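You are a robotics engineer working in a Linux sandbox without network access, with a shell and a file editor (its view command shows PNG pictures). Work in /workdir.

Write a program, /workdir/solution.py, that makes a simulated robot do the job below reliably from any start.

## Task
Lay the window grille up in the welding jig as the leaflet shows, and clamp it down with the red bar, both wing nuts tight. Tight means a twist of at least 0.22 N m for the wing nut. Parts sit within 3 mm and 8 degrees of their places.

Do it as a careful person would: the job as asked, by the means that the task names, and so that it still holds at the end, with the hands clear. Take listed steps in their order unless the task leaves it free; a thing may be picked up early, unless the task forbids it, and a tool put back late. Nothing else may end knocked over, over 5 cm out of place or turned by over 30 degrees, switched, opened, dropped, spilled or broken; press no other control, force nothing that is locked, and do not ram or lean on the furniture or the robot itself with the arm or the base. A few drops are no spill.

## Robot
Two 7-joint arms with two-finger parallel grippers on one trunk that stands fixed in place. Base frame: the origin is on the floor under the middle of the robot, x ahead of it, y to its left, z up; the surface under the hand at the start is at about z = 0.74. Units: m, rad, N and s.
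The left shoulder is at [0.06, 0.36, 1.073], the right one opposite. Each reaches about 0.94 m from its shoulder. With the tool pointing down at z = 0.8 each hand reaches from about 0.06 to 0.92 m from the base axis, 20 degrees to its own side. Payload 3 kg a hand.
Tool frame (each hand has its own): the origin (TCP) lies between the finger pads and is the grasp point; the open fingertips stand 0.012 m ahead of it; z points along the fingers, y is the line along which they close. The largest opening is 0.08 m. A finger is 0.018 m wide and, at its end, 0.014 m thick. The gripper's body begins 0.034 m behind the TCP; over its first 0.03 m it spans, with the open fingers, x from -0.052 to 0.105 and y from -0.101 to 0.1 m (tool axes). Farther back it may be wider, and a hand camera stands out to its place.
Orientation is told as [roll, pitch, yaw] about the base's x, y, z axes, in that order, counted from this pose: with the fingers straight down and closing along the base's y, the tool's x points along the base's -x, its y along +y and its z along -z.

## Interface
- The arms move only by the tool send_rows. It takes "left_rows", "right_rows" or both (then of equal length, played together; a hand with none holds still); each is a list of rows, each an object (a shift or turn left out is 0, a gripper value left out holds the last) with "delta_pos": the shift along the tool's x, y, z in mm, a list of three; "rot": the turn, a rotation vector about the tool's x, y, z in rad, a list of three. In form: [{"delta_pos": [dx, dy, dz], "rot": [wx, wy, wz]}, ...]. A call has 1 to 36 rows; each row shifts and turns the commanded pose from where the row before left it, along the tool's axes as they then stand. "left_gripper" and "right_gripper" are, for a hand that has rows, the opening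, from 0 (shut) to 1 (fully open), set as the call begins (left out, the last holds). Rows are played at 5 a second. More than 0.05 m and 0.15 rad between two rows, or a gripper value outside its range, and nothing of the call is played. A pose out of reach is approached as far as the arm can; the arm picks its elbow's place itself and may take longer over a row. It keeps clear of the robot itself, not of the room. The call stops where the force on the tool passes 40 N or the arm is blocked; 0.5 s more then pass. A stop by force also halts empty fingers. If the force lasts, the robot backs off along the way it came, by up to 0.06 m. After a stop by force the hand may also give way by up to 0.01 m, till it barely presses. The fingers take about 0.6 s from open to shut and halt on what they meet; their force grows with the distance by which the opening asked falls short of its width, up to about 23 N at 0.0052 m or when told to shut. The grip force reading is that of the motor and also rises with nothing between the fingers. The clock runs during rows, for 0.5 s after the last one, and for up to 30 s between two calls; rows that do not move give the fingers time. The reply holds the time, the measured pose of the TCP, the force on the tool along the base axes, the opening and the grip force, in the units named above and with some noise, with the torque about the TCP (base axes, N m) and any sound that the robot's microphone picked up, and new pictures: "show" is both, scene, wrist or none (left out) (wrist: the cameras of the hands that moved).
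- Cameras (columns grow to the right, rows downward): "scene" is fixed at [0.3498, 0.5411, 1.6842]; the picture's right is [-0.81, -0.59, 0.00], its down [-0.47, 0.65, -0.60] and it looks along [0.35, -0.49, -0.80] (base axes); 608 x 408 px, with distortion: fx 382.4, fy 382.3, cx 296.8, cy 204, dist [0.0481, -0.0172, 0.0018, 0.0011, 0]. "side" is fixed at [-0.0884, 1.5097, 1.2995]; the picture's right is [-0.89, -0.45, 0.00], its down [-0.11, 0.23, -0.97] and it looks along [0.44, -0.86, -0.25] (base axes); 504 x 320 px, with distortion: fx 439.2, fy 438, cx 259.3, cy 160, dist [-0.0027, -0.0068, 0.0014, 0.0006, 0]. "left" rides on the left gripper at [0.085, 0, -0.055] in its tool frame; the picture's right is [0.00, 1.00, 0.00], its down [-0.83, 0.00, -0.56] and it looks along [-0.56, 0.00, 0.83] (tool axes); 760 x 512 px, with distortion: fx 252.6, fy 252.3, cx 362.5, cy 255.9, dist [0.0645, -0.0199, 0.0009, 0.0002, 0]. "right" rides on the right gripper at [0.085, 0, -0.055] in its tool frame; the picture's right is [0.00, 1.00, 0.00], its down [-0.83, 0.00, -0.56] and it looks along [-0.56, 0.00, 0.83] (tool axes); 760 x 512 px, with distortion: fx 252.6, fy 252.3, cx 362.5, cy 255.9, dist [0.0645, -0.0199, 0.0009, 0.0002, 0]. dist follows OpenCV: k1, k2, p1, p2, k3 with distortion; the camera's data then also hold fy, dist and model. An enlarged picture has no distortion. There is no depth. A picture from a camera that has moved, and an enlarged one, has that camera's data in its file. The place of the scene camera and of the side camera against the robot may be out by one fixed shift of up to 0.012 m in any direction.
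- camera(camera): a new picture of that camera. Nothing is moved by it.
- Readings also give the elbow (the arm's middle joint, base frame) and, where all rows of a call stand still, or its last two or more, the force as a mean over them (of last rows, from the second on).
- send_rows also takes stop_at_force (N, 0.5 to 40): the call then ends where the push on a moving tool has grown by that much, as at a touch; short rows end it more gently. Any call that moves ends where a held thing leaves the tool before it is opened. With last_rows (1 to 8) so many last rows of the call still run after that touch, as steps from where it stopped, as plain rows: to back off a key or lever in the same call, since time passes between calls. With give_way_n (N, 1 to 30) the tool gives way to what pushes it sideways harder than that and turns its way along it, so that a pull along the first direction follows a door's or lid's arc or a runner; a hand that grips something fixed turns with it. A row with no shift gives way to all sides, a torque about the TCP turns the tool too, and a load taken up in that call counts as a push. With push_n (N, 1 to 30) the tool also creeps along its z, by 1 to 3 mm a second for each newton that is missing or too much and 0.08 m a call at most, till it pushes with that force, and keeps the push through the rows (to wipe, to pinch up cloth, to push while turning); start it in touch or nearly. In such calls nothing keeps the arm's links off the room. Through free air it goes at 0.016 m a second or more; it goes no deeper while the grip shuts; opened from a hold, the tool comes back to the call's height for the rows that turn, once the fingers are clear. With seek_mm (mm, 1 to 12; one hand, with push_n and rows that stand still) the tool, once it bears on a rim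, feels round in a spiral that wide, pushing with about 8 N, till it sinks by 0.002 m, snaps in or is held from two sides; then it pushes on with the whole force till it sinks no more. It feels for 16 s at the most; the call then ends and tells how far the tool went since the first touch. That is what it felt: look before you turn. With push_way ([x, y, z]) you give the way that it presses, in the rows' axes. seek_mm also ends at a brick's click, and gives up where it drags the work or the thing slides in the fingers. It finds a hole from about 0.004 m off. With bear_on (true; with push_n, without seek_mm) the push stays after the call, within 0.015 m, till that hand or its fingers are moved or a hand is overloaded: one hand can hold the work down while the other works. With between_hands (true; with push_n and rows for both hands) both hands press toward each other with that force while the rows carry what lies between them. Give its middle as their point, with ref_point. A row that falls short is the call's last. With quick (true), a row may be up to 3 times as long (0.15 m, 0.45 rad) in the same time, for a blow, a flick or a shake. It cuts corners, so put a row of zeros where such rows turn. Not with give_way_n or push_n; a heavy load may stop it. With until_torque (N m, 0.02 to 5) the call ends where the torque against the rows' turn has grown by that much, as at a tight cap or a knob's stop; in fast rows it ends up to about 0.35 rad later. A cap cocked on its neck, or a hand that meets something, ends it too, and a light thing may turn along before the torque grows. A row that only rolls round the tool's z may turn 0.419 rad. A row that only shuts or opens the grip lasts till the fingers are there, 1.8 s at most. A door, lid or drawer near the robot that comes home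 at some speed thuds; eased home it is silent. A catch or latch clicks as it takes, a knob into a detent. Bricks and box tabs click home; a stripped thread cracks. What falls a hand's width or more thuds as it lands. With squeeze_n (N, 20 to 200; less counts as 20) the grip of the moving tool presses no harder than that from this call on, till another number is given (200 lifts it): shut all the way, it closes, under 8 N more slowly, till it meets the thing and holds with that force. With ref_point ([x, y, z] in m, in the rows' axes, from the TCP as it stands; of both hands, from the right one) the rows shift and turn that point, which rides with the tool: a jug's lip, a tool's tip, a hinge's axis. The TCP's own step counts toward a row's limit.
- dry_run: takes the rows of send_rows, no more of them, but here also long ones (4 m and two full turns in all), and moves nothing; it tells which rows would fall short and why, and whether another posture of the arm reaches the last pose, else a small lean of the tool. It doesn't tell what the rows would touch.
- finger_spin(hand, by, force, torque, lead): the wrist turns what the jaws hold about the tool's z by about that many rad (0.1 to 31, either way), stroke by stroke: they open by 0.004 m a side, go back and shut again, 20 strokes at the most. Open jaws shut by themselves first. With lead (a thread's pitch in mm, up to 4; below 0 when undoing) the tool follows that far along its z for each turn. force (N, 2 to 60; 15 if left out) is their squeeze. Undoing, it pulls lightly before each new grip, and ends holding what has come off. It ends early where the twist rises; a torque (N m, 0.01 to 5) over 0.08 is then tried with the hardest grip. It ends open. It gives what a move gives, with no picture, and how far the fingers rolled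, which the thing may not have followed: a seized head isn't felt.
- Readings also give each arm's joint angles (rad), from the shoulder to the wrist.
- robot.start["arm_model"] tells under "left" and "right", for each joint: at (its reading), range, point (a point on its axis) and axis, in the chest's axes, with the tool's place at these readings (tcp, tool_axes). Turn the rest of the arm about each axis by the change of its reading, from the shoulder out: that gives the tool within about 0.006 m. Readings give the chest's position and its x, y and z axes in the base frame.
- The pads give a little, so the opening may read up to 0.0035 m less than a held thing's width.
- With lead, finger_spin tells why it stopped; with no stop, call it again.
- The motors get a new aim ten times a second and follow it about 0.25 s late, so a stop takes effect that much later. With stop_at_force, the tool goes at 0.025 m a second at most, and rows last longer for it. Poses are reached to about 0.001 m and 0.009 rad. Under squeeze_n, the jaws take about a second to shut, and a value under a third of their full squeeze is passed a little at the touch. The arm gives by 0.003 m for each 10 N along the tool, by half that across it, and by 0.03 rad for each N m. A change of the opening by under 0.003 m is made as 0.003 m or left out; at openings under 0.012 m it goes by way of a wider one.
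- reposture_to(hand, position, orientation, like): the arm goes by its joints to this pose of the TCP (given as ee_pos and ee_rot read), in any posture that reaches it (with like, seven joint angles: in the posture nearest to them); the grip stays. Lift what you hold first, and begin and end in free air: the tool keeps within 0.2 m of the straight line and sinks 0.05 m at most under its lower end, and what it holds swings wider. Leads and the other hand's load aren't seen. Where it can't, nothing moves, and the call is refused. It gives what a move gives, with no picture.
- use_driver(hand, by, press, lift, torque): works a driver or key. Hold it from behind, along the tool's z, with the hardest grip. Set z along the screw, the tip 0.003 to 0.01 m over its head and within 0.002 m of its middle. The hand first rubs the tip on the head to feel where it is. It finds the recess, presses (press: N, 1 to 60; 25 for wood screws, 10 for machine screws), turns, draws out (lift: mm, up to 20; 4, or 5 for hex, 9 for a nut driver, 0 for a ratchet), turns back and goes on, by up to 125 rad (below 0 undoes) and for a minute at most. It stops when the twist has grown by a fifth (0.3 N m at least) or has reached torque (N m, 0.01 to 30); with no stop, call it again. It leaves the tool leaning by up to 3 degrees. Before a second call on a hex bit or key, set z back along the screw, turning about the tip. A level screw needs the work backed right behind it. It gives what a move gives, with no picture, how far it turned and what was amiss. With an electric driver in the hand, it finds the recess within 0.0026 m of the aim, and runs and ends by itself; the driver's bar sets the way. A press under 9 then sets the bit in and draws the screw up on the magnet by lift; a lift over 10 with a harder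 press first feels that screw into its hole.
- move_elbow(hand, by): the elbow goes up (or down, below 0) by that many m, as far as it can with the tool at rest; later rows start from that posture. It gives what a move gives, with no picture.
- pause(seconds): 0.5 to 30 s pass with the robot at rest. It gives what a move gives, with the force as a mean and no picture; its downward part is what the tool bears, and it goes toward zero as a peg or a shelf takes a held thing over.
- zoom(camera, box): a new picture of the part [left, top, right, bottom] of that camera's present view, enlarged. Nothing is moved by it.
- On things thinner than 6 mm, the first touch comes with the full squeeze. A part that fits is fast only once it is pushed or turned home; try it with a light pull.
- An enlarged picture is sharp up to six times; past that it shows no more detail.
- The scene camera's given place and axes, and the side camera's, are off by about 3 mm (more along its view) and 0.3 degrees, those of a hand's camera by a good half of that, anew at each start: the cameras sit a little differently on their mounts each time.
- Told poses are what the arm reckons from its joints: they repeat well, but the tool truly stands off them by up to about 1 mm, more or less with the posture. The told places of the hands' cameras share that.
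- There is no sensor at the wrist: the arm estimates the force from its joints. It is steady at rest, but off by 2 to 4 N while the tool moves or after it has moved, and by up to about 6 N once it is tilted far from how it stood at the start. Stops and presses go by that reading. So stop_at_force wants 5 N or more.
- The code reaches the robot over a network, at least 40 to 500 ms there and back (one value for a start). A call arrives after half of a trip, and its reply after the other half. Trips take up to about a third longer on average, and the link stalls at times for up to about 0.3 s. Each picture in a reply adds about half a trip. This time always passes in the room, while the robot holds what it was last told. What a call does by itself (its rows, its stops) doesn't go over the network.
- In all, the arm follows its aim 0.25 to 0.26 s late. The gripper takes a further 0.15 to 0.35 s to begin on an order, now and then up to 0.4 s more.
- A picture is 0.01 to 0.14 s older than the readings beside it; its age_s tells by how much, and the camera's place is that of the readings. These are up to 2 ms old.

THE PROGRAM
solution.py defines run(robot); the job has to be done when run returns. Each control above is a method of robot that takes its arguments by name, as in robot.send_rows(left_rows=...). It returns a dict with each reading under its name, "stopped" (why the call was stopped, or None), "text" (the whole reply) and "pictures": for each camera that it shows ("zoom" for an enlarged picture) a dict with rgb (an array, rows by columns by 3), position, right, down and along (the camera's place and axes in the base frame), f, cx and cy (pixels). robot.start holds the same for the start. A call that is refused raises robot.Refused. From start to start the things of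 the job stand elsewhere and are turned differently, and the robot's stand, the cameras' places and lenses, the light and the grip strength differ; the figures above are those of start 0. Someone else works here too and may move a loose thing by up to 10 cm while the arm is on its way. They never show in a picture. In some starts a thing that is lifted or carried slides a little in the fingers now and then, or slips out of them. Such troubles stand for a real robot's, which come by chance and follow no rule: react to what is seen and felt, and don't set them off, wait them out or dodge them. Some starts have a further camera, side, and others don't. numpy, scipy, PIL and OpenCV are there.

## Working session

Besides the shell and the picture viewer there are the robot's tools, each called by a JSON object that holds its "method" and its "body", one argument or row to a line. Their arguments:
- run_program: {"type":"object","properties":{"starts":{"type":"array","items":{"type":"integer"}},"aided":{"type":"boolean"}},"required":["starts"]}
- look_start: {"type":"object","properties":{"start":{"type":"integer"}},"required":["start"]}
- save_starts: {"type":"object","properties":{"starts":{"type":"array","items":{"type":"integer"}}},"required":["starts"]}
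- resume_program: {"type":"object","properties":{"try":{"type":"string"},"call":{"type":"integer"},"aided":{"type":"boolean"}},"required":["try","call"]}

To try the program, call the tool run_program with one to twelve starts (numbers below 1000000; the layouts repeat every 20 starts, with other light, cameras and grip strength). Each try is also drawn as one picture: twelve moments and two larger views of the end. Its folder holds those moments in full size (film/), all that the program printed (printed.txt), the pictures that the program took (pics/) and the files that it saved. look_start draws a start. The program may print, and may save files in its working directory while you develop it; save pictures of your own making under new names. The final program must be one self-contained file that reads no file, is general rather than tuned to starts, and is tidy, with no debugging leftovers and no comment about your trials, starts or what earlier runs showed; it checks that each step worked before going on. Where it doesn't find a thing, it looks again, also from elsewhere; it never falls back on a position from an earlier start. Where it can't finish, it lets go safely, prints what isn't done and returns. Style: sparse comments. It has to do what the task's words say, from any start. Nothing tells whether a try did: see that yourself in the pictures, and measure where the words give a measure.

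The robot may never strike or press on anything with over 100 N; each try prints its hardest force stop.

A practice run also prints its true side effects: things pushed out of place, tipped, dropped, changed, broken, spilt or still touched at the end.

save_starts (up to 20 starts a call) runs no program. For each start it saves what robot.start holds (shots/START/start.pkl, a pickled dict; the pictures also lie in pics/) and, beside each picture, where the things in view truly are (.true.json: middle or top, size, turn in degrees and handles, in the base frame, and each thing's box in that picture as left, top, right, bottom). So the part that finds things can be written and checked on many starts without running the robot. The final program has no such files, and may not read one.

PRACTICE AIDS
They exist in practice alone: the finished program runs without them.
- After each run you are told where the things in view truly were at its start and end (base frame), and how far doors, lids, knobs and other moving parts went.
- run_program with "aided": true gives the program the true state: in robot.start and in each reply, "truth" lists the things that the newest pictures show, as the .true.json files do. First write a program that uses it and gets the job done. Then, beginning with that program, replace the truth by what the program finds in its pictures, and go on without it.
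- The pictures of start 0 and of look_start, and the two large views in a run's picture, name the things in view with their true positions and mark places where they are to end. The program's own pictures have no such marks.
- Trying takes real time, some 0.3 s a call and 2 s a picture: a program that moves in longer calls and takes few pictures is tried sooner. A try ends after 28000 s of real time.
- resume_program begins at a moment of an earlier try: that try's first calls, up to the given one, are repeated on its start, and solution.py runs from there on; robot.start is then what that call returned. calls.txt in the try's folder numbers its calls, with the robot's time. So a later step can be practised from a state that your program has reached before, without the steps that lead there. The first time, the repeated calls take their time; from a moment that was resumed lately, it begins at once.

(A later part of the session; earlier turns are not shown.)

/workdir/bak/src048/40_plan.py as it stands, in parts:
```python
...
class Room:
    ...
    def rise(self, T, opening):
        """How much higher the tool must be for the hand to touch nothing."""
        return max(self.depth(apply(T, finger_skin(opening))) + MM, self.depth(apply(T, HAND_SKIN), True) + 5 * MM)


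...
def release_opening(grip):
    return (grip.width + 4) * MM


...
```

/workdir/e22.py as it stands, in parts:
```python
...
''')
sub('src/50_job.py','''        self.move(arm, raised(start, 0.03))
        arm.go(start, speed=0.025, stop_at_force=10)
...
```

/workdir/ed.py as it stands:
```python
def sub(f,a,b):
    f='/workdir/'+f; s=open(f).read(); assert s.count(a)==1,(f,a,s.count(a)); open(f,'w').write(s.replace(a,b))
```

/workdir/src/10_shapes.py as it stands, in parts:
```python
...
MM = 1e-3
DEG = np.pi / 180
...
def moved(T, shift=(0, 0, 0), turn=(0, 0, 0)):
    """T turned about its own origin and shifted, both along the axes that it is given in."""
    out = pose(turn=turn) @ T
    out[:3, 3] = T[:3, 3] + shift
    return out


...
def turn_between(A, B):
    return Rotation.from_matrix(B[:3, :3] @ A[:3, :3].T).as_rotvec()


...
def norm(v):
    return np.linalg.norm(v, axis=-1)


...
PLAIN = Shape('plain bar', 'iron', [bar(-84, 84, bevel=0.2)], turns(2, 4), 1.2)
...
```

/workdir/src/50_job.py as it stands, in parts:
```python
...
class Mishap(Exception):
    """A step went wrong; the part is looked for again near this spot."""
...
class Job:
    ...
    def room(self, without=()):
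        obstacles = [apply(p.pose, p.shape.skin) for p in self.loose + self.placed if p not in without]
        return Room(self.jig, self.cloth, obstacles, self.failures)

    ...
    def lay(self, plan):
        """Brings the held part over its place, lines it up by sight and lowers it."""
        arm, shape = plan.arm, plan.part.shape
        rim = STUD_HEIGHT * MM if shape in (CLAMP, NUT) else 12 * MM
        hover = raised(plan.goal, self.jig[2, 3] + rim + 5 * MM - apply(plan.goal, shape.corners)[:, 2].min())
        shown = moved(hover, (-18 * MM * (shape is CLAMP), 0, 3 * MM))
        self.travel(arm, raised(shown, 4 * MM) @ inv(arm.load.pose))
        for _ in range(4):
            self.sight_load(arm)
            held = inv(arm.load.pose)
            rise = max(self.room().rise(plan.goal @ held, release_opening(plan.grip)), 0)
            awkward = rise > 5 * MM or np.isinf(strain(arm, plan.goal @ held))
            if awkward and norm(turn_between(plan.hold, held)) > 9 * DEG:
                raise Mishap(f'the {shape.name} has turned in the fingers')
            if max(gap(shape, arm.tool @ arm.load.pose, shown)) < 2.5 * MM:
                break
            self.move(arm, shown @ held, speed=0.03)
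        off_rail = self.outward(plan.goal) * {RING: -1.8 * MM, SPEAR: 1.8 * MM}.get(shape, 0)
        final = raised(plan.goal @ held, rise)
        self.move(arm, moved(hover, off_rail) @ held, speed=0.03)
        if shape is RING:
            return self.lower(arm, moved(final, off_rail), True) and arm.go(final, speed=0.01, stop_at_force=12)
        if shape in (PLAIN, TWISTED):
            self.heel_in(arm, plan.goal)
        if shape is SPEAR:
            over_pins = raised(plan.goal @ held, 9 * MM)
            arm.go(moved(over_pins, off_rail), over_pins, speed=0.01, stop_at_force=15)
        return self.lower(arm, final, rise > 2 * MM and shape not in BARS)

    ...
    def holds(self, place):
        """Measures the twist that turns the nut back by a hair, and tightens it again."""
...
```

```bash
cd /workdir; cat src/40_plan.py
```

```text
# ---------------------------------------------------------------- planning

@dataclass
class Grip:
    """A way to hold a part: the point between the jaws and their width in mm, their direction in degrees."""
    point: tuple
    angle: float
    width: float
    cost: float = 0.0
    firm: bool = True
    above: float = 6.0
    bites: tuple = (12,)


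def wall_grips(line, cost):
    points, tangents = along_line(line * MM, 8 * MM, closed=False)
    return [Grip((*p / MM, 0), np.arctan2(t[1], t[0]) / DEG + 90, 3, cost + norm(p) / 0.03, firm=False)
            for p, t in zip(points, tangents)]


def bar_grips(shape):
    _, half_width, half_height = shape.high / MM
    bites = (12, 10) if shape is RAIL else (12,)
    return [Grip((x, 0, 0), 90, 2 * half_width, min((x / 30) ** 2, 3 + abs(x) / 20), abs(x) < 45, half_height, bites)
            for x in np.arange(-60, 61, 6)]


SHALLOW, DEEP, ANY_BITE = (5.5, 7), (12,), (5.5, 7, 12)
BY_THE_CURLS = Grip((0, -8.5, 0), 0, 16)
GRIPS = {shape: bar_grips(shape) for shape in BARS} | {
    SCROLL: [Grip((0, 2.3, 0), 90, 51.5, bites=SHALLOW), BY_THE_CURLS] + wall_grips(SCROLL_LINE, 1),
    RING: [Grip((0, 0, 0), a, 56, bites=SHALLOW) for a in range(0, 180, 20)] + wall_grips(circle(26), 1),
    DIAMOND: [Grip((0, 0, 0), a, 39, bites=ANY_BITE) for a in (45, 135)]
    + [Grip((12.75 * i, 12.75 * j, 0), 45 * i * j, 3, 1.5, firm=False) for i in (1, -1) for j in (1, -1)],
    SPEAR: [Grip((x, 0, 0), a, width, cost, bites=ANY_BITE) for x, a, width, cost in
            [(0, 59, 20.6, 0), (0, 121, 20.6, 0), (0, 90, 24, 0.8), (-17, 90, 12, 0.5), (0, 0, 40, 1)]],
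    NUT: [Grip((0, 0, 10), 0, 40, above=3), Grip((0, 0, 0), 90, 18, 1.5, firm=False)],
}
FINGER_SKINS = [finger.skin(4.5 * MM) for finger in FINGERS]
HAND_SKIN = np.vstack([Prism([rectangle(*box[:4])], *box[4:]).skin(spacing * MM) for box, spacing in [
    ((-20, 20, -101, 101, -105, -34), 14), ((-52, -20, -22, 22, -85, -47), 14), ((70, 111, -14, 14, -86, -50), 14),
    ((-55, 55, -55, 55, -230, -105), 40)]])
CLOTH_TOP, SLIGHT_DENT = 0.13, 0.042
PAD = lattice(np.linspace(-8.3, 8.3, 18), [0], np.linspace(-5.5, 11.2, 18)) * MM


@functools.lru_cache(64)
def finger_skin(opening):
    return np.vstack([skin + [0, s * opening / 2, 0] for skin, s in zip(FINGER_SKINS, (1, -1))])


class Room:
    """A map of how high things stand on the table, in the jig's frame. The cloth is firm below and soft above."""
    CORNER, CELLS = np.array([-0.5, -0.8]), np.array([950, 1600])

    def __init__(self, jig, cloth, obstacles, failures):
        self.into, self.failures = inv(jig), failures
        heights, covered = self.fixtures().copy(), np.zeros(self.CELLS, np.uint8)
        covered[self.cells(apply(self.into, cloth))] = 1
        self.into_cloth = MM * cv2.distanceTransform(cv2.dilate(covered, np.ones((5, 5), np.uint8)), cv2.DIST_L2, 3)
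        for points in [cloth, *obstacles]:
            q = apply(self.into, points)
            np.maximum.at(heights, self.cells(q), q[:, 2])
        self.near, self.wide = (cv2.dilate(heights, np.ones((n, n), np.uint8)) for n in (3, 15))

    @classmethod
    def cells(cls, q):
        return tuple(np.clip(np.round((q[:, :2] - cls.CORNER) / MM), 0, cls.CELLS - 1).astype(int).T)

    @classmethod
    @functools.cache
    def fixtures(cls):
        q = np.float32(lattice(*map(np.arange, cls.CELLS)) * MM + cls.CORNER)
        leaflet = np.minimum(3 * (q[:, 0] - LEAFLET_FOOT), 0.3) * (np.abs(q[:, 1]) < LEAFLET_HALF_WIDTH)
        heights = np.maximum(ground(q) + 0.8 * MM * (outside(PLATE, q) > 0), TABLE_TOP + leaflet)
        heights[(outside(PLATE, q) < 7 * MM) & (np.abs(q[:, None] - PLATE).min(1).max(1) < 22 * MM)] = 2 * MM
        heights[(q[:, 0] > BACK_WALL) | (q[:, 1] < SIDE_WALL)] = 2
        heights = heights.reshape(cls.CELLS).astype(np.float32)
        posts = np.vstack([post.skin(MM) for post in POSTS])
        np.maximum.at(heights, cls.cells(posts), posts[:, 2])
        return heights

    def depth(self, points, wide=False):
        q = apply(self.into, points)
        return ((self.wide if wide else self.near)[self.cells(q)] - q[:, 2]).max()

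    def cloth_depth(self, points):
        q = apply(self.into, points)
        inside = self.into_cloth[self.cells(q)]
        return np.where(inside > 0, np.minimum(0.05 + 2 * inside, CLOTH_TOP) - q[:, 2], -1).max()

    def dent(self, T):
        """How far the hand reaches into the cloth from the side."""
        q = apply(self.into @ T, HAND_SKIN)
        return (self.into_cloth[self.cells(q)] - np.maximum(q[:, 2] - 0.05, 0) / 2)[q[:, 2] < CLOTH_TOP].max(initial=0)

    def failures_near(self, T):
        """How often a grip like this one has failed."""
        return sum(norm((T - U)[:3, 3]) < 10 * MM and abs(T[:3, 1] @ U[:3, 1]) > 0.95 for U in self.failures)

    def rise(self, T, opening):
        """How much higher the tool must be for the hand to touch nothing."""
        return max(self.depth(apply(T, finger_skin(opening))) + MM, self.depth(apply(T, HAND_SKIN), True) + 5 * MM)


@dataclass
class Plan:
    cost: float
    arm: Arm
    part: Part
    grip: Grip
    hold: np.ndarray
    opening: float
    goal: np.ndarray
    askew: float = 0.0


Hold = collections.namedtuple('Hold', 'grip tool pitch bite firm')


@functools.cache
def pad_offset(pitch, bite):
    """The tool's pose, in a frame on the part's top with z down, when its pads reach this far below the top."""
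    T = pose(turn=(0, pitch * DEG, 0))
    pad = apply(T, PAD)
    lowest = pad[:, 2].max() + 0.5 * MM
    return moved(T, (-pad[pad[:, 2] > lowest - bite * MM, 0].mean(), 0, bite * MM - lowest))


def weakness(pitch, bite):
    return (pitch / 30) ** 2 + 2 * np.maximum(1 - bite / (10 + 4 * np.abs(pitch) / 40), 0) ** 1.5


def holds_for(part, bites=None):
    """The ways to take the part; each tool pose is in the part's frame."""
    holds, into, upright = [], inv(part.pose), tilt_of(part.pose) < 50 * DEG
    for grip in GRIPS[part.shape]:
        axis = part.pose[:3, :2] @ [np.cos(grip.angle * DEG), np.sin(grip.angle * DEG)]
        for square in (True, False):
            if not (upright and abs(axis[2]) < 0.35 if square else abs(axis[2]) < 0.7
                    and (abs(axis[2]) > 0.1 or not upright)):
                continue
            y, z = (axis, -part.pose[:3, 2]) if square else (unit(axis * [1, 1, 0]), -UP)
            for s in (1, -1):
                top = pose(apply(part.pose, np.array(grip.point) * MM) - z * grip.above * MM)
                top[:3, :3] = np.c_[np.cross(s * y, z), s * y, z]
                holds += [Hold(grip, into @ top @ pad_offset(pitch, bite), pitch, bite, grip.firm and square)
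                          for pitch in range(-50, 51, 5) for bite in bites or grip.bites]
    return holds


def strain(arm, T):
    """A cost for tool poses near the arm's limits, infinite beyond them."""
    slack, roll = arm.slack(T), np.abs(arm.roll(T)) / (150 * DEG)
    cost = np.maximum(1 - slack / (15 * MM), 0) + 0.3 * roll ** 4
    own_side = (arm.side * (apply_each(T, np.outer([0, -HAND_LENGTH], UP))[..., 1] - arm.border) > 0).all(-1)
    able = (slack > 2 * MM) & (roll < 1) & (T[..., 2, 2] < -0.4) & (arm.wrist_bend(T) > 6 * DEG)
    return np.where(able & own_side, cost, np.inf)


def try_hold(part, hold, room):
    """The hold made shallower as far as the surroundings demand: extra cost, tool in the part's frame, opening."""
    best, down = (np.inf, None, None), (hold.tool @ pose(turn=(0, -hold.pitch * DEG, 0)))[:3, 2]
    there = part.pose @ hold.tool
    doubt = 0.8 * room.failures_near(there) + max(room.dent(there) - SLIGHT_DENT, 0) / (5 * MM) if room else 0
    doubt += 0.7 * (hold.grip is BY_THE_CURLS and abs(hold.pitch) > 10)
    for play, cost in ((6, 0), (4, 0.05), (2.5, 0.3), (1.5, 0.8)):
        opening = (hold.grip.width + 2 * play) * MM
        rise = max(room.rise(there, opening), 0) if room else 0
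        tool, bite = moved(hold.tool, -down * rise), hold.bite - rise / MM
        cost += doubt + weakness(hold.pitch, bite) - weakness(hold.pitch, hold.bite)
        if bite > 4 and cost < best[0] and all(part.shape.distance(apply(tool, skin)).min() > clearance * MM for
                                               skin, clearance in ((finger_skin(opening), 0.4 * play), (HAND_SKIN, 4))):
            best = cost, tool, opening
            if rise == 0:
                break
    return best


def cheapest(bounds, finish, limit=np.inf):
    """The cheapest plan, trying index pairs in the order of the lower bounds of their costs."""
    best = None
    for k in np.argsort(bounds, axis=None)[:2500]:
        if bounds.flat[k] >= limit:
            break
        plan = finish(bounds.flat[k], *np.unravel_index(k, bounds.shape))
        if plan and plan.cost < limit:
            best, limit = plan, plan.cost
    return best


def release_opening(grip):
    return (grip.width + 4) * MM


def ways_to_lie(shape, place):
    """The poses in which the part may be let go at its place, each with a cost. Square bars may be rolled."""
    spins = [S for S in shape.symmetries if S[2, 2] > 0.99]
    if shape is NUT:
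        spins = [moved(S, UP * THREAD_START) for S in turns(24)]
    rolls = np.arange(-25, 26, 2.5) * DEG if shape in SQUARE_BARS else np.zeros(1)
    bulges = 6 * MM * (np.cos(rolls) + np.abs(np.sin(rolls)) - 1)
    goals = [place @ S @ pose((0, -np.sign(r) * b, b), (r, 0, 0)) for S in spins for r, b in zip(rolls, bulges)]
    return np.array(goals), np.tile(np.abs(rolls) / (10 * DEG) + (rolls / (15 * DEG)) ** 2, len(spins))


def blindness(shape, tool):
    """A cost for how poorly the camera sees the nearer end of a held bar, or the hole in it."""
    if shape not in BARS:
        return 0.0
    camera = tool @ CAMERA
    end = [np.sign(camera[0, 3]) * (STUD_SPAN * MM if shape is CLAMP else shape.high[0]), 0, shape.high[2]]
    ray = unit(end - camera[:3, 3])
    in_view = ray @ camera[:3, 1] > -0.64 and (end - camera[:3, 3]) @ camera[:3, 2] > 22 * MM
    return 4 * ray[0] ** 2 if in_view else np.inf


def plan_direct(arm, part, room, limit, place, ideal=False):
    """The best plan that takes the part straight to its place. An ideal plan ignores how it is picked up."""
    holds = [h for h in holds_for(part) if h.firm and (part.shape not in (CLAMP, NUT) or h.pitch == 0)]
    if not holds:
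        return None
    tools = np.array([h.tool for h in holds])
    goals, goal_costs = ways_to_lie(part.shape, place)
    puts = goals[None] @ tools[:, None]
    bounds = strain(arm, puts) + goal_costs
    bounds += [[h.grip.cost + weakness(h.pitch, h.bite) + blindness(part.shape, h.tool)] for h in holds]
    if not ideal:
        bounds += 0.5 * strain(arm, part.pose @ tools)[:, None]
    if part.shape is RING:
        bounds += 3 * (puts[..., :3, 1] @ room.into[0, :3]) ** 2
    if part.shape is NUT:
        bounds[(arm.roll(puts) < 50 * DEG) | (arm.slack(puts) < 15 * MM)] = np.inf
    tried = functools.cache(lambda i: try_hold(part, holds[i], None if ideal else room))

    def finish(bound, i, j):
        cost, tool, opening = tried(i)
        if tool is not None:
            fall = max(room.rise(goals[j] @ tool, release_opening(holds[i].grip)) / MM, 0)
            if fall < 11:
                return Plan(bound + cost + 0.1 * fall + 0.5 * max(fall - 7, 0), arm, part, holds[i].grip, tool, opening,
                            goals[j])

    return cheapest(bounds, finish, limit)


def put_down_poses(shape, tools, spot, jig):
    """For each hold, tool poses that set the part down at the spot, and the part's poses then."""
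    turned = np.array([tool_at(spot, yaw * DEG, pitch * DEG)
                       for yaw in range(0, 360, 20) for pitch in range(-65, 66, 5)])
    goals = turned[None] @ inv(tools)[:, None]
    lowest = (goals[..., 2, :3] @ shape.corners[ConvexHull(shape.corners).vertices].T).min(-1)
    goals[..., :3, 3] = spot + UP * (jig[2, 3] + ground(apply(inv(jig), spot)) - spot[2] - lowest)[..., None]
    return goals @ tools[:, None], goals


def awkwardness(shape, goals):
    """A cost for leaving the part tilted, most of all so far that it topples, or a bar across the table."""
    tilt = np.arccos(np.clip(goals[..., 2, 2] if shape is NUT else np.abs(goals[..., 2, 2]), -1, 1)) / DEG
    return tilt / 15 + 12 * ramp(tilt, 30, 55) + 8 * (shape in BARS) * (1 - np.abs(goals[..., 1, 0]))


def plan_fetch(arm, part, room, limit, spot, onward):
    """The best plan that lays the part at a free spot. onward lists the cost of taking it from there, by its yaw."""
    holds = holds_for(part, (5.5, 12) if part.shape is SCROLL else DEEP)
    if not holds:
        return None
    costs = strain(arm, part.pose @ np.array([h.tool for h in holds]))
    costs += [h.grip.cost + weakness(h.pitch, h.bite) for h in holds]
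    tried, pitches = [], collections.Counter()
    for i in np.argsort(costs)[:min((costs < limit).sum(), 900)]:
        cost, tool, opening = try_hold(part, holds[i], room) if pitches[holds[i].pitch] < 6 else (0, None, 0)
        if tool is not None:
            tried.append((costs[i] + cost, holds[i].grip, tool, opening))
            pitches[holds[i].pitch] += 1
    if not tried:
        return None
    puts, goals = put_down_poses(part.shape, np.array([t[2] for t in tried]), spot, inv(room.into))
    bounds = strain(arm, puts) + awkwardness(part.shape, goals) + [[t[0]] for t in tried]
    bounds += np.interp(np.arctan2(goals[..., 1, 0], goals[..., 0, 0]),
                        np.linspace(0, 2 * np.pi, len(onward), endpoint=False), onward, period=2 * np.pi)

    def finish(bound, i, j):
        _, grip, tool, opening = tried[i]
        fall = max(room.rise(puts[i, j], opening) / MM, 0)
        if fall < (20 if part.shape is NUT else 6):
            return Plan(bound + 0.1 * fall, arm, part, grip, tool, opening, goals[i, j])

    return cheapest(bounds, finish, limit)


def best_plan(planner, arms, parts, room_for, limit=np.inf):
    """The best plan for any arm and part. A square bar turns to fit the jaws, so they may take it askew."""
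    best = None
    for part in parts:
        room, square = room_for([part]), part.shape in SQUARE_BARS
        for askew, face, arm in itertools.product((0, 15, -15, 28, -28) if square else (0,),
                                                  (0, 90, -90) if square else (0,), arms):
            turned, extra = part.pose @ pose(turn=((askew + face) * DEG, 0, 0)), abs(askew) / 7
            if face == 0 or tilt_of(turned) < 50 * DEG:
                plan = planner(arm, Part(part.shape, turned), room, limit - extra)
                if plan:
                    limit = plan.cost + extra
                    best = replace(plan, cost=limit, part=part, askew=(askew + face) * DEG)
    return best


def way_out(arm, part, way, room):
    """How far the part has to slide this way until it can be gripped, or None if something is in its path."""
    holds = [h for h in holds_for(part, DEEP) if h.pitch == 0 and h.grip.firm]
    core = apply(part.pose, 0.7 * part.shape.sparse)
    for length in np.arange(0.02, 0.26, 0.015):
        there = Part(part.shape, moved(part.pose, way * length))
        if room.depth(core + way * (length + 0.015 + 0.3 * part.shape.radius)) > 0:
            return None
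        for hold in holds:
            cost, _, opening = try_hold(there, hold, room)
            T = there.pose @ hold.tool
            if cost + strain(arm, T) < 1 and opening / MM > hold.grip.width + 7 and room.dent(T) < SLIGHT_DENT / 2:
                return length + 0.015
    return None


Shove = collections.namedtuple('Shove', 'cost arm part start end from_above')


def first_touch(part, T, way, from_above):
    """Where the tool, turned as in T, starts a shove: behind the part, or on top of its leading end."""
    corners, tips = apply(part.pose, part.shape.corners), apply(T, finger_skin(0))
    bottom, top, lowest = corners[:, 2].min(), corners[:, 2].max(), tips[:, 2].min()
    if from_above:
        body = apply(part.pose, part.shape.body)
        touch = body[norm(body - part.at - way * 0.7 * part.shape.radius).argmin()]
        return moved(T, np.r_[touch[:2] - tips[tips[:, 2] < lowest + 0.5 * MM, :2].mean(0), top - lowest])
    leading = (tips[tips[:, 2] < lowest + top - bottom] @ way).max()
    return moved(T, way * ((corners @ way).min() - leading - 7 * MM) + UP * (bottom + 2.5 * MM - lowest))


def plan_shoves(arm, part, room):
    """Ways to push or drag a hemmed-in part into the open with shut fingers."""
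    height = np.ptp(apply(part.pose, part.shape.corners)[:, 2])
    outward = unit((part.at - arm.shoulder) * [1, 1, 0])
    for angle in yaw_of(part.pose) + np.arange(0, 360, 180 if part.shape in BARS else 30) * DEG:
        way = flat(0, 0, 0, angle)[:3, 0]
        length = way_out(arm, part, way, room)
        stances = itertools.product(range(4), range(0, 41, 5), (0, 12, 20), (0, -4, 4, None)) if length else ()
        for quarter, lean, pitch, aside in stances:
            from_above, aside = aside is None, aside or 0
            T = moved(tool_at(part.at, angle + quarter * np.pi / 2, -pitch * DEG), np.cross(UP, way) * aside * MM,
                      np.cross(outward, UP) * lean * DEG)
            start = first_touch(part, T, way, from_above)
            path = [moved(start, way * s) for s in np.linspace(0, length + 7 * MM, int(length / 0.015) + 2)]
            cost = strain(arm, start) + strain(arm, path[-1]) + length / 0.1 + way @ outward + 3 * from_above
            cost += (lean + pitch) / 15 + abs(aside) / 4 - quarter % 2 + 2 * room.failures_near(start)
            spare = 0 if from_above else height - 6 * MM
            if np.isfinite(cost) and room.rise(start, 0) <= spare:
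                rise, dent = max(0, *(room.rise(U, 0) for U in path)), max(map(room.dent, path))
                if rise <= spare and dent < SLIGHT_DENT:
                    yield Shove(cost + rise / (3 * MM) + dent / (6 * MM), arm, part, raised(start, rise),
                                raised(path[-1], rise), from_above)
```

```bash
cd /workdir; grep -n "STUD\|POSTS\|FINGER" src/10_shapes.py src/30_arm.py | head -30; cat t29.py; cat mk.sh build.sh; ls runs/048_start186 | grep -v jpg | head -30
```

```text
src/10_shapes.py:248:STUD_SPAN, STUD_HEIGHT = 130.1, 32
src/10_shapes.py:258:CLAMP = Shape('clamp bar', 'red', [Prism([CLAMP_OUTLINE, circle(4.5, -STUD_SPAN), circle(4.5, STUD_SPAN)], -4, 4)],
src/10_shapes.py:276:    (NUT, [(0, -STUD_SPAN, 26, 0), (0, STUD_SPAN, 26, 0)]),
src/10_shapes.py:283:STUDS = MM * np.array([(0, -STUD_SPAN), (0, STUD_SPAN)])
src/10_shapes.py:289:POSTS = ([Prism([circle(3, *p / MM, n=12)], 0, 8) for p in PINS]
src/10_shapes.py:290:         + [Prism([circle(4, *p / MM, n=12)], 0, STUD_HEIGHT) for p in STUDS])
src/30_arm.py:7:FULL_OPENING, FINGER_TIP, FINGER_HALF_WIDTH = 80 * MM, 11.7 * MM, 8.8 * MM
src/30_arm.py:9:FINGER_SIDE = np.array([(-0.5, 11.7), (14.3, 11.7), (14.3, -5), (26.5, -24), (26.5, -34), (11, -34), (11, -23),
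src/30_arm.py:11:FINGERS = [Prism([FINGER_SIDE * [s, 1]], -8.8, 8.8, pose(turn=unit(np.ones(3)) * 120 * DEG)) for s in (1, -1)]
src/30_arm.py:189:                                  for finger, s in zip(FINGERS, (1, -1))], 3)
import re,glob,collections,numpy as np
S=collections.defaultdict(list)
for f in sorted(glob.glob('runs/03[0-3]*/log.txt')+glob.glob('runs/04[4-9]*/log.txt')+glob.glob('runs/05*/log.txt')):
    sh=None
    for l in open(f):
        m=re.search(r'== (\d+) (.*) cpu',l)
        if m: sh=m[2]; k=m[1]
        if ' pick ' in l: pk=l
        if ' lower ' in l and sh:
            z=float(l.split('partz')[1])-{'clamp bar':16,'wing nut':32.5}.get(sh,6); S[sh].append(z)
            if z>7.5: print(f[5:17],l.split()[0],k,sh,'%.1f'%z,re.search(r'pick (.)',pk)[1],re.search(r' g\S+ o\d+ tcp\S+ p\S+ roll\S+',pk)[0])
for s,z in S.items(): print(s,len(z),np.round(np.percentile(z,[10,50,90,100]),1))
#!/bin/sh
# mk.sh LIMIT [RUN CALL] [extra statement]
cd /workdir
if [ -z "$2" ]; then echo "def run(robot): go(Job(Spy(robot)),$1,True)" | cat x_dev.py - > x_test.py
else echo "def run(robot): j=Job(Spy(robot)); restore(j,'/workdir/runs/$2/state$3.pkl'); ${4:-pass}; go(j,$1)" | cat x_dev.py - > x_test.py; fi
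sh build.sh x_test.py; python -c "import solution"
#!/bin/sh
cd /workdir; cat src/*.py > lib.py; cat lib.py $1 > solution.py
calls.txt
film
film.png
full.txt
log.txt
o0012.pkl
o0015.pkl
o0017.pkl
o0020.pkl
o0026.pkl
o0028.pkl
o0034.pkl
o0036.pkl
o0042.pkl
o0044.pkl
o0050.pkl
o0052.pkl
o0058.pkl
o0060.pkl
o0067.pkl
o0069.pkl
o0072.pkl
o0083.pkl
o0086.pkl
o0092.pkl
o0094.pkl
o0101.pkl
o0104.pkl
o0110.pkl
o0112.pkl
```

```bash
cd /workdir; cat src/30_arm.py
```

```text
# ---------------------------------------------------------------- arms

STILL, DOWN = np.eye(4), np.diag([-1.0, 1.0, -1.0, 1.0])
CAMERA = pose((0.085, 0, -0.055), (0, -np.arctan2(0.085, 0.125), 0)) @ pose(turn=(0, 0, np.pi / 2))
FULL_OPENING, FINGER_TIP, FINGER_HALF_WIDTH = 80 * MM, 11.7 * MM, 8.8 * MM
UPPER_ARM, FOREARM, FOREARM_CRANK, WRIST_OFFSET, HAND_LENGTH = 0.3266, 0.3928, 12.1 * DEG, 0.088, 0.207
FINGER_SIDE = np.array([(-0.5, 11.7), (14.3, 11.7), (14.3, -5), (26.5, -24), (26.5, -34), (11, -34), (11, -23),
                        (17, -23), (7, -6), (-0.5, -6)])
FINGERS = [Prism([FINGER_SIDE * [s, 1]], -8.8, 8.8, pose(turn=unit(np.ones(3)) * 120 * DEG)) for s in (1, -1)]


def tool_at(point, yaw=0.0, pitch=0.0):
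    return flat(*point, yaw) @ pose(turn=(0, pitch, 0)) @ DOWN


def finger_marks(width):
    """Edges of the dark pads, and for each the direction away from the pad."""
    points, tangents, outward = [], [], []
    for s in (1, -1):
        face = width / 2 / MM
        for p, t, out in [(lattice([8.75], [s * (face + 9.45)], np.linspace(-3, 7, 16)), (0, 0, 1), (0, s, 0)),
                          (lattice(np.linspace(-6, 6, 16), [s * (face + 8.15)], [-5.3]), (1, 0, 0), (0, s, -1)),
                          (lattice([8.75], s * (face + np.linspace(1, 8, 8)), [10.0]), (0, 1, 0), (0, 0, 1))]:
            points += list(p * MM)
            tangents += [t] * len(p)
            outward += [out] * len(p)
    return Marks(np.array(points), np.array(tangents, float)), np.array(outward, float)


class Linkage:
    """An arm's joints, to foresee where its elbow goes."""

    def __init__(self, model, chest):
        self.zero, self.axes = np.array(model['at']), unit(np.array(model['axis']))
        self.points, self.limits = np.add(model['point'], chest), np.array(model['range'])
        self.tool = pose(np.add(model['tcp'], chest), Rotation.from_matrix(model['tool_axes']).inv().as_rotvec())

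    def at(self, angles):
        """The tool's pose, and the joints' places and axes."""
        T, points, axes = np.eye(4), [], []
        for point, axis, angle in zip(self.points, self.axes, angles - self.zero):
            points.append(apply(T, point))
            axes.append(T[:3, :3] @ axis)
            T = T @ pose(point, axis * angle) @ pose(-point)
        return T @ self.tool, np.array(points), np.array(axes)

    def follow(self, angles, path):
        """The angles and the joints' places along a path of the tool, with the joints moving as little as they can."""
        states = []
        for goal in path:
            for _ in range(3):
                tool, points, axes = self.at(angles)
                J = np.c_[np.cross(axes, tool[:3, 3] - points), axes].T
                error = np.r_[goal[:3, 3] - tool[:3, 3], turn_between(tool, goal)]
                angles = angles + np.clip(J.T @ np.linalg.solve(J @ J.T + 1e-4 * np.eye(6), error), -0.3, 0.3)
            states.append((angles, points))
        return [np.array(column) for column in zip(*states)]


class Arm:
    def __init__(self, robot, name):
        self.robot, self.name = robot, name
        self.side = 1 if name == 'left' else -1
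        start = robot.start
        self.shoulder = np.array(start['chest position']) + [0.06, 0.36 * self.side, 0]
        self.linkage = Linkage(start['arm_model'][name], start['chest position'])
        self.lens = View(robot.camera(camera=name)['pictures'][name])
        self.mount = np.eye(4)
        self.frame = np.eye(4)
        self.bias = np.zeros(3)
        self.border = 0.0
        self.load = None
        self.read(start)

    def read(self, reply, steps=None):
        """Takes in a reply. The aim is the commanded pose, which the arm misses a little each time."""
        self.reply = reply
        turn = Rotation.from_euler('xyz', reply[self.name + '_ee_rot']).as_rotvec()
        self.told = pose(reply[self.name + '_ee_pos'], turn) @ DOWN
        self.width = reply[self.name + '_width']
        self.angles = np.array(reply[self.name + '_joint angles'])
        self.tool = self.frame @ moved(self.told, self.bias)
        aim = functools.reduce(np.matmul, steps, self.aim) if steps else self.told
        self.aim = moved(aim, (self.told - aim)[:3, 3] / 4, turn_between(aim, self.told) / 4)

    # -- kinematics

    def bearing(self, points):
        d = points - self.shoulder
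        return np.arctan2(d[..., 1], d[..., 0])

    def middle_yaw(self, T):
        return self.bearing(T[..., :3, 3]) - self.side * 45 * DEG

    def roll(self, T):
        """How far the last joint stands from the middle of its range; near half a turn, on its present side."""
        R = (T @ DOWN)[..., :3, :3]
        yaw = np.arctan2(R[..., 1, 0] - R[..., 0, 1], R[..., 0, 0] + R[..., 1, 1])
        lowest = self.side * (self.angles[6] - self.linkage.limits[6].mean()) / 7 - np.pi
        return (yaw - self.middle_yaw(T) - lowest) % (2 * np.pi) + lowest

    def slack(self, T):
        """How much farther the arm could stretch from these tool poses."""
        axis = T[..., :3, 2]
        d = T[..., :3, 3] - HAND_LENGTH * axis - self.shoulder
        along = (d * axis).sum(-1)
        return UPPER_ARM + FOREARM - np.hypot(norm(d - along[..., None] * axis) - WRIST_OFFSET, along)

    def wrist_bend(self, T):
        """How much steeper than the forearm the tool points."""
        axis, span = T[..., :3, 2], UPPER_ARM + FOREARM - np.maximum(self.slack(T), MM)
        d = T[..., :3, 3] - HAND_LENGTH * axis - self.shoulder
        steepness = np.arctan2(-axis[..., 2], (axis[..., :2] * unit(d[..., :2])).sum(-1))
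        rise = np.arcsin(np.clip((d[..., 2] - WRIST_OFFSET * np.cos(steepness)) / span, -1, 1))
        fall = np.arccos(np.clip((span ** 2 + FOREARM ** 2 - UPPER_ARM ** 2) / (2 * span * FOREARM), -1, 1))
        return steepness - fall + rise - FOREARM_CRANK

    def postures(self, T):
        """Joint angles that reach this pose, with the elbow more or less to either side."""
        first, last = -self.side * self.bearing(T[:3, 3]), self.linkage.limits[6].mean() + self.side * self.roll(T)
        return [self.linkage.follow(np.array([first + swing, 0.5, -swing, 1.9, 0, 0.7, last]), [T] * 4)[0][-1]
                for swing in np.linspace(-0.6, 1.2, 7)]

    def path(self, goals, speed, start=None):
        """Poses one row apart that ease from the present pose through the goals."""
        poses = [self.frame @ moved(self.aim, self.bias) if start is None else start]
        for goal in goals:
            a, b = (np.r_[T[:3, 3], lean_onto(-UP, T[:3, 2]), self.middle_yaw(T) + self.roll(T)]
                    for T in (poses[-1], goal))
            d = b - a
            if np.abs(d).max() < 1e-5:
                continue
            rows = int(np.ceil(max(norm(d[:3]) / (speed / 5), (norm(d[3:6]) + abs(d[6])) / 0.14, 1)))
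            shares = np.r_[0.5, np.ones(rows - 1), 0.5] if rows > 1 else np.ones(1)
            for q in a + np.cumsum(shares / rows)[:, None] * d:
                poses.append(pose(q[:3], q[3:6]) @ flat(0, 0, 0, q[6]) @ DOWN)
        return poses

    # -- motion

    def play(self, steps, opening=None, **options):
        """Returns whether all steps were played in full."""
        if opening is not None:
            options[self.name + '_gripper'] = float(np.clip(opening / FULL_OPENING, 0, 1))
        for batch in (steps[i:i + 36] for i in range(0, len(steps), 36)):
            rows = [{'delta_pos': (T[:3, 3] / MM).tolist(), 'rot': turn_between(STILL, T).tolist()} for T in batch]
            reply = self.robot.send_rows(**{self.name + '_rows': rows}, **options)
            whole = not reply['stopped'] and 'out of reach' not in reply['text']
            self.read(reply, batch if whole and 'push_n' not in options else None)
            if not whole:
                return False
        return True

    def go(self, *goals, speed=0.2, opening=None, **options):
        poses = self.path(goals, speed)
        return self.play([inv(a) @ b for a, b in zip(poses, poses[1:])] + [STILL] * 2, opening, **options)

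    def touch_down(self, T):
        """Comes down gently on what is expected at this pose."""
        if self.go(raised(T, 3 * MM), speed=0.025, stop_at_force=10):
            self.go(raised(T, -7 * MM), speed=0.004, stop_at_force=8)

    def reposture(self, angles):
        with contextlib.suppress(self.robot.Refused):
            self.read(self.robot.reposture_to(hand=self.name, position=self.reply[self.name + '_ee_pos'],
                                              orientation=self.reply[self.name + '_ee_rot'], like=angles.tolist()))

    def grip(self, opening):
        self.play([STILL] * 5, opening)

    # -- camera

    def look(self, points, margin=0.0):
        """An enlarged picture that takes in these points."""
        self.lens.pose = self.tool @ CAMERA
        pixels, size = self.lens.project(points), self.lens.size
        border = margin * self.lens.scale(np.mean(points, axis=0))
        low, high = np.clip(pixels.min(0) - border, 0, size), np.clip(pixels.max(0) + border, 0, size)
        half = size / 2 * np.clip(((high - low) / size).max(), 1 / 5, 1)
        middle = np.clip((low + high) / 2, half, size - half)
        box = [int(round(v)) for v in np.r_[middle - half, middle + half]]
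        view = View(self.robot.zoom(camera=self.name, box=box)['pictures']['zoom'], self.mount)
        tool = view.pose @ inv(CAMERA @ self.mount)
        self.bias = tool[:3, 3] - self.told[:3, 3]
        self.tool, view.pose = self.frame @ tool, self.frame @ view.pose
        view.hidden = view.cover([([finger], self.tool @ pose((0, s * self.width / 2, 0)))
                                  for finger, s in zip(FINGERS, (1, -1))], 3)
        view.hidden[max(0, int(view.project(apply(self.tool, [0.02, 0, -0.031]))[1])):] = 1
        return view

    def calibrate(self):
        """Finds how the camera sits on its mount from where it sees the open fingers."""
        marks, outward = finger_marks(FULL_OPENING)
        view = self.look(apply(self.tool, marks.points), 10 * MM)
        shifts = lattice(*[np.arange(-7, 7.1, 0.5) * MM] * 3)
        grey = view.log.mean(2)
        light, dark = (sample(grey, view.project(apply(self.tool, marks.points + s * outward) + shifts[:, None]))
                       for s in (0.5 * MM, -0.5 * MM))
        guess = moved(self.tool, shifts[np.clip(light - dark, -0.8, 0.8).sum(1).argmax()])
        seen = fit(marks, guess, [view], (3, 3, 3, 0.01, 0.01, 0.01), (1, 0.5), [view.blank()])
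        if seen.score > 0.7:
            self.mount = self.mount @ inv(view.pose) @ self.tool @ inv(seen.pose) @ view.pose
        return seen.score > 0.7

    def correct(self, view, error):
        self.frame, self.tool, view.pose = (inv(error) @ T for T in (self.frame, self.tool, view.pose))

    def vantage(self, target, distance, yaw=0.0, least_slant=0):
        """The tool pose whose camera looks down on the target as steeply as the arm's reach allows."""
        for slant in np.arange(least_slant, 50, 2) * DEG:
            eye = target + distance * np.array([-np.sin(slant) * np.cos(yaw), -np.sin(slant) * np.sin(yaw),
                                                np.cos(slant)])
            T = tool_at(eye, yaw, 19 * DEG - slant) @ pose(-CAMERA[:3, 3])
            if self.slack(T) > 20 * MM:
                break
        return T
```

```bash
cd /workdir; cat > e24.py <<'EOF'
from ed import sub
sub('src/40_plan.py', """            fall = max(room.rise(goals[j] @ tool, release_opening(holds[i].grip)) / MM, 0)
""", """            fall = max(0, *(room.rise(goals[j] @ moved(tool, (x * MM, 0, 0)), release_opening(holds[i].grip)) / MM
                            for x in ((-3, 3) if part.shape is PLAIN else (0,))))
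""")
sub('src/50_job.py', """            if awkward and norm(turn_between(plan.hold, held)) > 9 * DEG:
                raise Mishap(f'the {shape.name} has turned in the fingers')
""", """            if rise > 15 * MM or awkward and norm(turn_between(plan.hold, held)) > 9 * DEG:
                raise Mishap(f'the {shape.name} has shifted in the fingers')
""")
EOF
python e24.py
grep -n "def moved" -A6 src/10_shapes.py; cat x_dev.py | head -120; grep -n "pick\|==" runs/048_start186/log.txt | head -20
```

```text
48:def moved(T, shift=(0, 0, 0), turn=(0, 0, 0)):
49-    """T turned about its own origin and shifted, both along the axes that it is given in."""
50-    out = pose(turn=turn) @ T
51-    out[:3, 3] = T[:3, 3] + shift
52-    return out
53-
54-


import pickle,time,traceback
np.set_printoptions(precision=1,suppress=True,linewidth=200)
def dump(name,obj): pickle.dump(obj,open(name+'.pkl','wb'))
def pack(v): return dict(rgb=v.rgb.astype(np.uint8),position=v.eye,right=v.pose[:3,0],down=v.pose[:3,1],along=v.pose[:3,2],f=v.focal[0],cx=v.centre[0]+.5,cy=v.centre[1]+.5,hidden=v.hidden)
class Spy:
    n=0; truth=[]; elbow=0
    def __init__(s,r): s.r=r; s.start=r.start; s.Refused=r.Refused
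    def __getattr__(s,k):
        def f(**a):
            Spy.n+=1; r=getattr(s.r,k)(**a)
            if r.get('truth'): Spy.truth=r['truth']
            if 'right_elbow' in r:
                Spy.elbow=min(Spy.elbow,r['right_elbow'][1]); h='left' if 'left_rows' in a or a.get('hand')=='left' else 'right'
                builtins.print(Spy.n,k,h[0],r['time'],*[r[h+x] for x in ('_ee_pos','_ee_rot','_force','_torque','_width','_joint angles','_elbow')],r.get('stopped'),r.get('fingers rolled',''),file=open('full.txt','a'))
            if r.get('stopped') or 'reach' in r['text'] or 'sound' in r['text']: print(f'    #{Spy.n} !',[l.replace('the force on the tool changed by as much as was asked','touch').split('; the comm')[0][:130] for l in r['text'].split('\n') if 'reach' in l or 'stopped' in l or 'sound' in l])
            return r
        return f
def rel(A,B): return f'{(A[:3,3]-B[:3,3])*1e3}{turn_between(B,A)/DEG}'
def wrap(cls,name,after):
    f=getattr(cls,name)
    def g(self,*a,**k):
        r=f(self,*a,**k); t=after(self,r,*a,**k)
        if t: print(f'  #{Spy.n} {name}',t)
        return r
    setattr(cls,name,g)
def desc(p):
    if not p: return 'none'
    H=p.hold
    return f'{p.arm.name[0]} c{p.cost:.1f} at{p.part.at*1e3} t{tilt_of(p.part.pose)/DEG:.0f} g{p.grip.point[0]:.0f}/{p.grip.angle:.0f}/{p.grip.width:.0f} o{p.opening*1e3:.0f} tcp{H[2,3]*1e3:.0f} p{np.arcsin(H[2,0])/DEG:.0f} roll{tilt_of(p.goal)/DEG:.0f} sl{p.arm.slack(p.goal@H)*1e3:.0f}'
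def draw(v,things,name):
    im=(255*(v.rgb[:,:,::-1]/255)**.7).astype(np.uint8).copy()
    for sh,T in things:
        for u in v.project(apply(T,sh.points[sh.seen_from(apply(inv(T),v.eye))])): cv2.circle(im,tuple(np.round(np.clip(u,-9,2000)*4).astype(int).tolist()),4,(0,0,255),-1,shift=2)
    cv2.putText(im,name,(5,22),0,.8,(0,255,255),2); cv2.imwrite(name+'.jpg',im)
def note(view,shape,guess,found): draw(view,[(shape,found)],view.file); dump(view.file,dict(pack(view),shape=shape.name,guess=guess,found=found))
_track=track; quiet=[0]
def track(shape,poses,view,*a,**k):
    r=_track(shape,poses,view,*a,**k)
    if not quiet[0]: print(f'  #{Spy.n} track {r.score:.2f}',rel(r.pose,poses[len(poses)//2])); note(view,shape,poses[len(poses)//2],r.pose)
    return r
_again=find_again
def find_again(part,view):
    quiet[0]=1; r=_again(part,view); quiet[0]=0
    print(f'  #{Spy.n} again {r.score:.2f}',rel(r.pose,part.pose),true_of(part.shape,part.at)); note(view,part.shape,part.pose,r.pose); return r
_correct=Arm.correct
def correct(self,view,error): Spy.corr=rel(error@flat(*self.tool[:3,3]),flat(*self.tool[:3,3])); _correct(self,view,error)
Arm.correct=correct
def a_look(s,v,*a,**k): Spy.view=v; v.file=f'o{Spy.n:04d}'
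wrap(Arm,'look',a_look)
def true_of(shape,at):
    c=[t for t in Spy.truth if shape.name in t['name']]
    if not c: return ''
    t=min(c,key=lambda t:norm(t['centre']-at)); return f"true {t['centre']} y{t['yaw']} t{t['tilt']}"
def a_inspect(s,r,arm,shape,place):
    p=r[0]
    draw(Spy.view,[(shape,p.pose)],f'o{Spy.n:04d}'); dump(f'o{Spy.n:04d}',dict(pack(Spy.view),shape=shape.name,guess=place,found=p.pose)); return f'{r[1]*1e3:.1f} {p.score:.2f} {rel(p.pose,place)} '+true_of(shape,p.at)
def a_observe(s,r,spot,*a):
    draw(Spy.view,[(p.shape,p.pose) for p in s.loose],f'o{Spy.n:04d}'); dump(f'o{Spy.n:04d}',dict(pack(Spy.view),jig=s.jig,placed=[(p.shape.name,p.pose) for p in s.placed]))
    return ' '.join(f'{p.shape.name[:2]}{p.score*100:.0f}'+(f'/t{tilt_of(p.pose)/DEG:.0f}' if tilt_of(p.pose)>.02 else '') for p in s.loose)
wrap(Job,'inspect',a_inspect); wrap(Job,'observe',a_observe)
wrap(Job,'register',lambda s,r,*a: f'{r.score:.2f} n{r.count} {rel(r.pose,s.jig)}' if r.score<.7 or r.count<80 or norm(r.pose[:3,3]-s.jig[:3,3])>.0015 else '')
_pick=Job.pick
def pick(s,plan): print(f'  #{Spy.n} pick',desc(plan),'to',plan.goal[:2,3]*1e3); _pick(s,plan)
Job.pick=pick
wrap(Arm,'grip',lambda s,r,o: f'{s.width*1e3:.1f}' if o==0 else '')
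wrap(Job,'lower',lambda s,r,arm,final,*a: f'{r} {rel(arm.tool,final)} F{arm.reply[arm.name+"_force"]} w{arm.width*1e3:.1f} partz {((arm.tool@arm.load.pose)[2,3]-s.jig[2,3])*1e3:.1f}')
def state(j): return dict(n=Spy.n,jig=j.jig,cloth=j.cloth,loose=[(p.shape.name,p.pose,p.score,getattr(p.view,'file',None)) for p in j.loose],placed=[(p.shape.name,p.pose,p.score) for p in j.placed],arms=[(a.mount,a.frame,a.bias) for a in j.arms])
def restore(j,f):
    d=pickle.load(open(f,'rb')); N={s.name:s for s in SHAPES}; j.jig,j.cloth=d['jig'],d['cloth']; Spy.n+=d['n']
    def vw(o):
        import glob,os
        fs=[g for g in sorted(glob.glob('/workdir/runs/*_'+f.split('/')[-2].split('_')[1]+f'/{o}.pkl')) if os.path.dirname(g)<=os.path.dirname(f)]
        p=pickle.load(open(fs[-1],'rb')); v=View(p); v.hidden=p['hidden']; v.file=o; return v
    j.loose,j.placed=([Part(N[e[0]],e[1],e[2],vw(e[3]) if len(e)>3 and e[3] else None) for e in d[k]] for k in ('loose','placed'))
    for a,(m,f,b) in zip(j.arms,d['arms']): a.mount,a.frame,a.bias=m,f,b; a.read(a.reply); a.border=j.jig[1,3]-.2*a.side
_fill=Job.fill
def fill(s,shape,place):
    print(f'#{Spy.n} == {len(s.placed)} {shape.name} cpu{time.process_time():.0f} mem{__import__("resource").getrusage(0).ru_maxrss//1000}'); dump(f'state{Spy.n}',state(s)); _fill(s,shape,place)
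Job.fill=fill
def go(j,limit,survey=False):
    count=[0]; _init=Mishap.__init__
    def init(s,what,spot=None):
        count[0]+=1
        if count[0]>limit: raise Unfinished(what)
        _init(s,what,spot)
    Mishap.__init__=init
    try:
        if survey: j.find_jig(); j.survey()
        j.assemble(); j.clear_hands(); print('DONE',Spy.n,'mishaps',count[0],f'elbow {Spy.elbow-j.jig[1,3]+.605:.3f} cpu {time.process_time():.0f}')
    except Exception as e: dump(f'state{Spy.n}',state(j)); print('UNFINISHED',Spy.n,repr(e),'' if isinstance(e,Unfinished) else traceback.format_exc()[-600:])
_tighten=Job.tighten
def tighten(s): print(f'#{Spy.n} == tighten'); dump(f'state{Spy.n}',state(s)); _tighten(s)
wrap(Job,'turn_nut',lambda s,r,p,a:f'{a/DEG:.0f} {r}')
wrap(Job,'take_hub',lambda s,r,p,w:f'{r[0].name[0]} {w} yaw {yaw_of(r[1].pose)/DEG:.0f} roll {r[0].roll(r[0].tool)/DEG:.0f}')
Job.tighten=tighten
wrap(Arm,'reposture',lambda s,r,q:f'{s.angles}')
wrap(Job,'shove',lambda s,r,p:f'c{p.cost:.1f} above {p.from_above} {(p.end-p.start)[:3,3]*1e3} '+true_of(p.part.shape,p.end[:3,3]))
wrap(Job,'review',lambda s,r,*a:f'{len(s.placed)}')
import builtins
def print(*a):
    builtins.print(*a,file=open('log.txt','a'))
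    if str(a[0]).startswith(('DONE','UNFIN')) or 'holds' in str(a[0]): builtins.print(*a)
def dropping(seed):
    rng=np.random.default_rng(seed); done=set(); _lay=Job.lay
    def lay(s,plan):
        if len(s.placed) in done: return _lay(s,plan)
        done.add(len(s.placed)); arm=plan.arm; a=arm.tool; b=plan.goal@inv(arm.load.pose); k=rng.uniform(.3,1)
        T=arm.path([b],.02,a); T=T[int(k*(len(T)-1))]; T=raised(T,s.jig[2,3]+.04-apply(T@arm.load.pose,arm.load.shape.corners)[:,2].min())
        s.travel(arm,T); arm.grip(arm.width+.006); arm.load=None; raise Mishap('DROPPED',arm.tool[:3,3])
    Job.lay=lay
wrap(Job,'look_for',lambda s,r,shape,*a: ' '.join(f'{p.score:.2f}{p.at*1e3}t{tilt_of(p.pose)/DEG:.0f} '+true_of(shape,p.at) for p in s.loose if p.shape is shape and s.on_top(p))+(' MISSING' if s.missing(shape) else ''))
_ff=fit_fallen
def fit_fallen(shape,T,views,jig,others):
    r=_ff(shape,T,views,jig,others); v=views[1]
    if r.score>=getattr(v,'best',0): v.best=r.score; note(v,shape,T,r.pose)
    return r
4:#17 == 0 long rail cpu17 mem415
5:  #17 pick l c4.5 at[776.1 350.7 754.1] t0 g-24/90/12 o24 tcp9 p-10 roll12 sl5 to [845.5  24.8]
16:#34 == 1 long rail cpu19 mem415
17:  #34 pick l c1.1 at[776.4 387.  754.3] t0 g-18/90/12 o24 tcp8 p5 roll0 sl108 to [665.6  25. ]
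28:#50 == 2 plain bar cpu21 mem415
29:  #50 pick l c1.6 at[776.2 314.9 754. ] t0 g-12/90/12 o24 tcp9 p-5 roll5 sl12 to [756.  -78.1]
45:  #69 pick r c4.2 at[754.9 -77.1 766.5] t39 g18/90/12 o24 tcp5 p-0 roll24 sl185 to [538.6   5.2]
50:  #83 pick r c0.6 at[545.2   6.3 744.1] t0 g-18/90/12 o24 tcp9 p10 roll0 sl33 to [756.  -78.6]
61:#101 == 3 plain bar cpu31 mem426
62:  #101 pick l c0.6 at[776.2 278.4 754.3] t0 g-18/90/12 o24 tcp9 p10 roll0 sl49 to [756.3 128.4]
73:#119 == 4 twisted bar cpu32 mem426
74:  #119 pick l c0.1 at[776.1 206.7 754.4] t0 g6/90/12 o24 tcp8 p-5 roll0 sl22 to [756.1  -9.6]
85:#136 == 5 twisted bar cpu34 mem441
86:  #136 pick l c0.0 at[775.9 242.7 754.3] t0 g0/90/12 o24 tcp8 p-0 roll0 sl42 to [756.2  59.4]
97:#153 == 6 scroll cpu36 mem441
98:  #153 pick r c1.4 at[ 743.7 -182.2  754.4] t0 g0/90/52 o64 tcp13 p-5 roll0 sl15 to [798.2 -44.2]
109:#172 == 7 scroll cpu38 mem447
110:  #172 pick r c1.8 at[ 872.9 -185.3  754. ] t0 g0/90/52 o64 tcp14 p15 roll0 sl26 to [713.8 -44. ]
116:  #181 pick r c1.4 at[ 830.2 -150.1  756.8] t5 g0/90/52 o64 tcp13 p5 roll0 sl60 to [713.8 -44. ]
127:#199 == 8 scroll cpu43 mem447
```

```bash
cd /workdir; awk 'length>120{print FILENAME": "FNR}' src/*.py; sh mk.sh 40
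```

```text
(no output)
```

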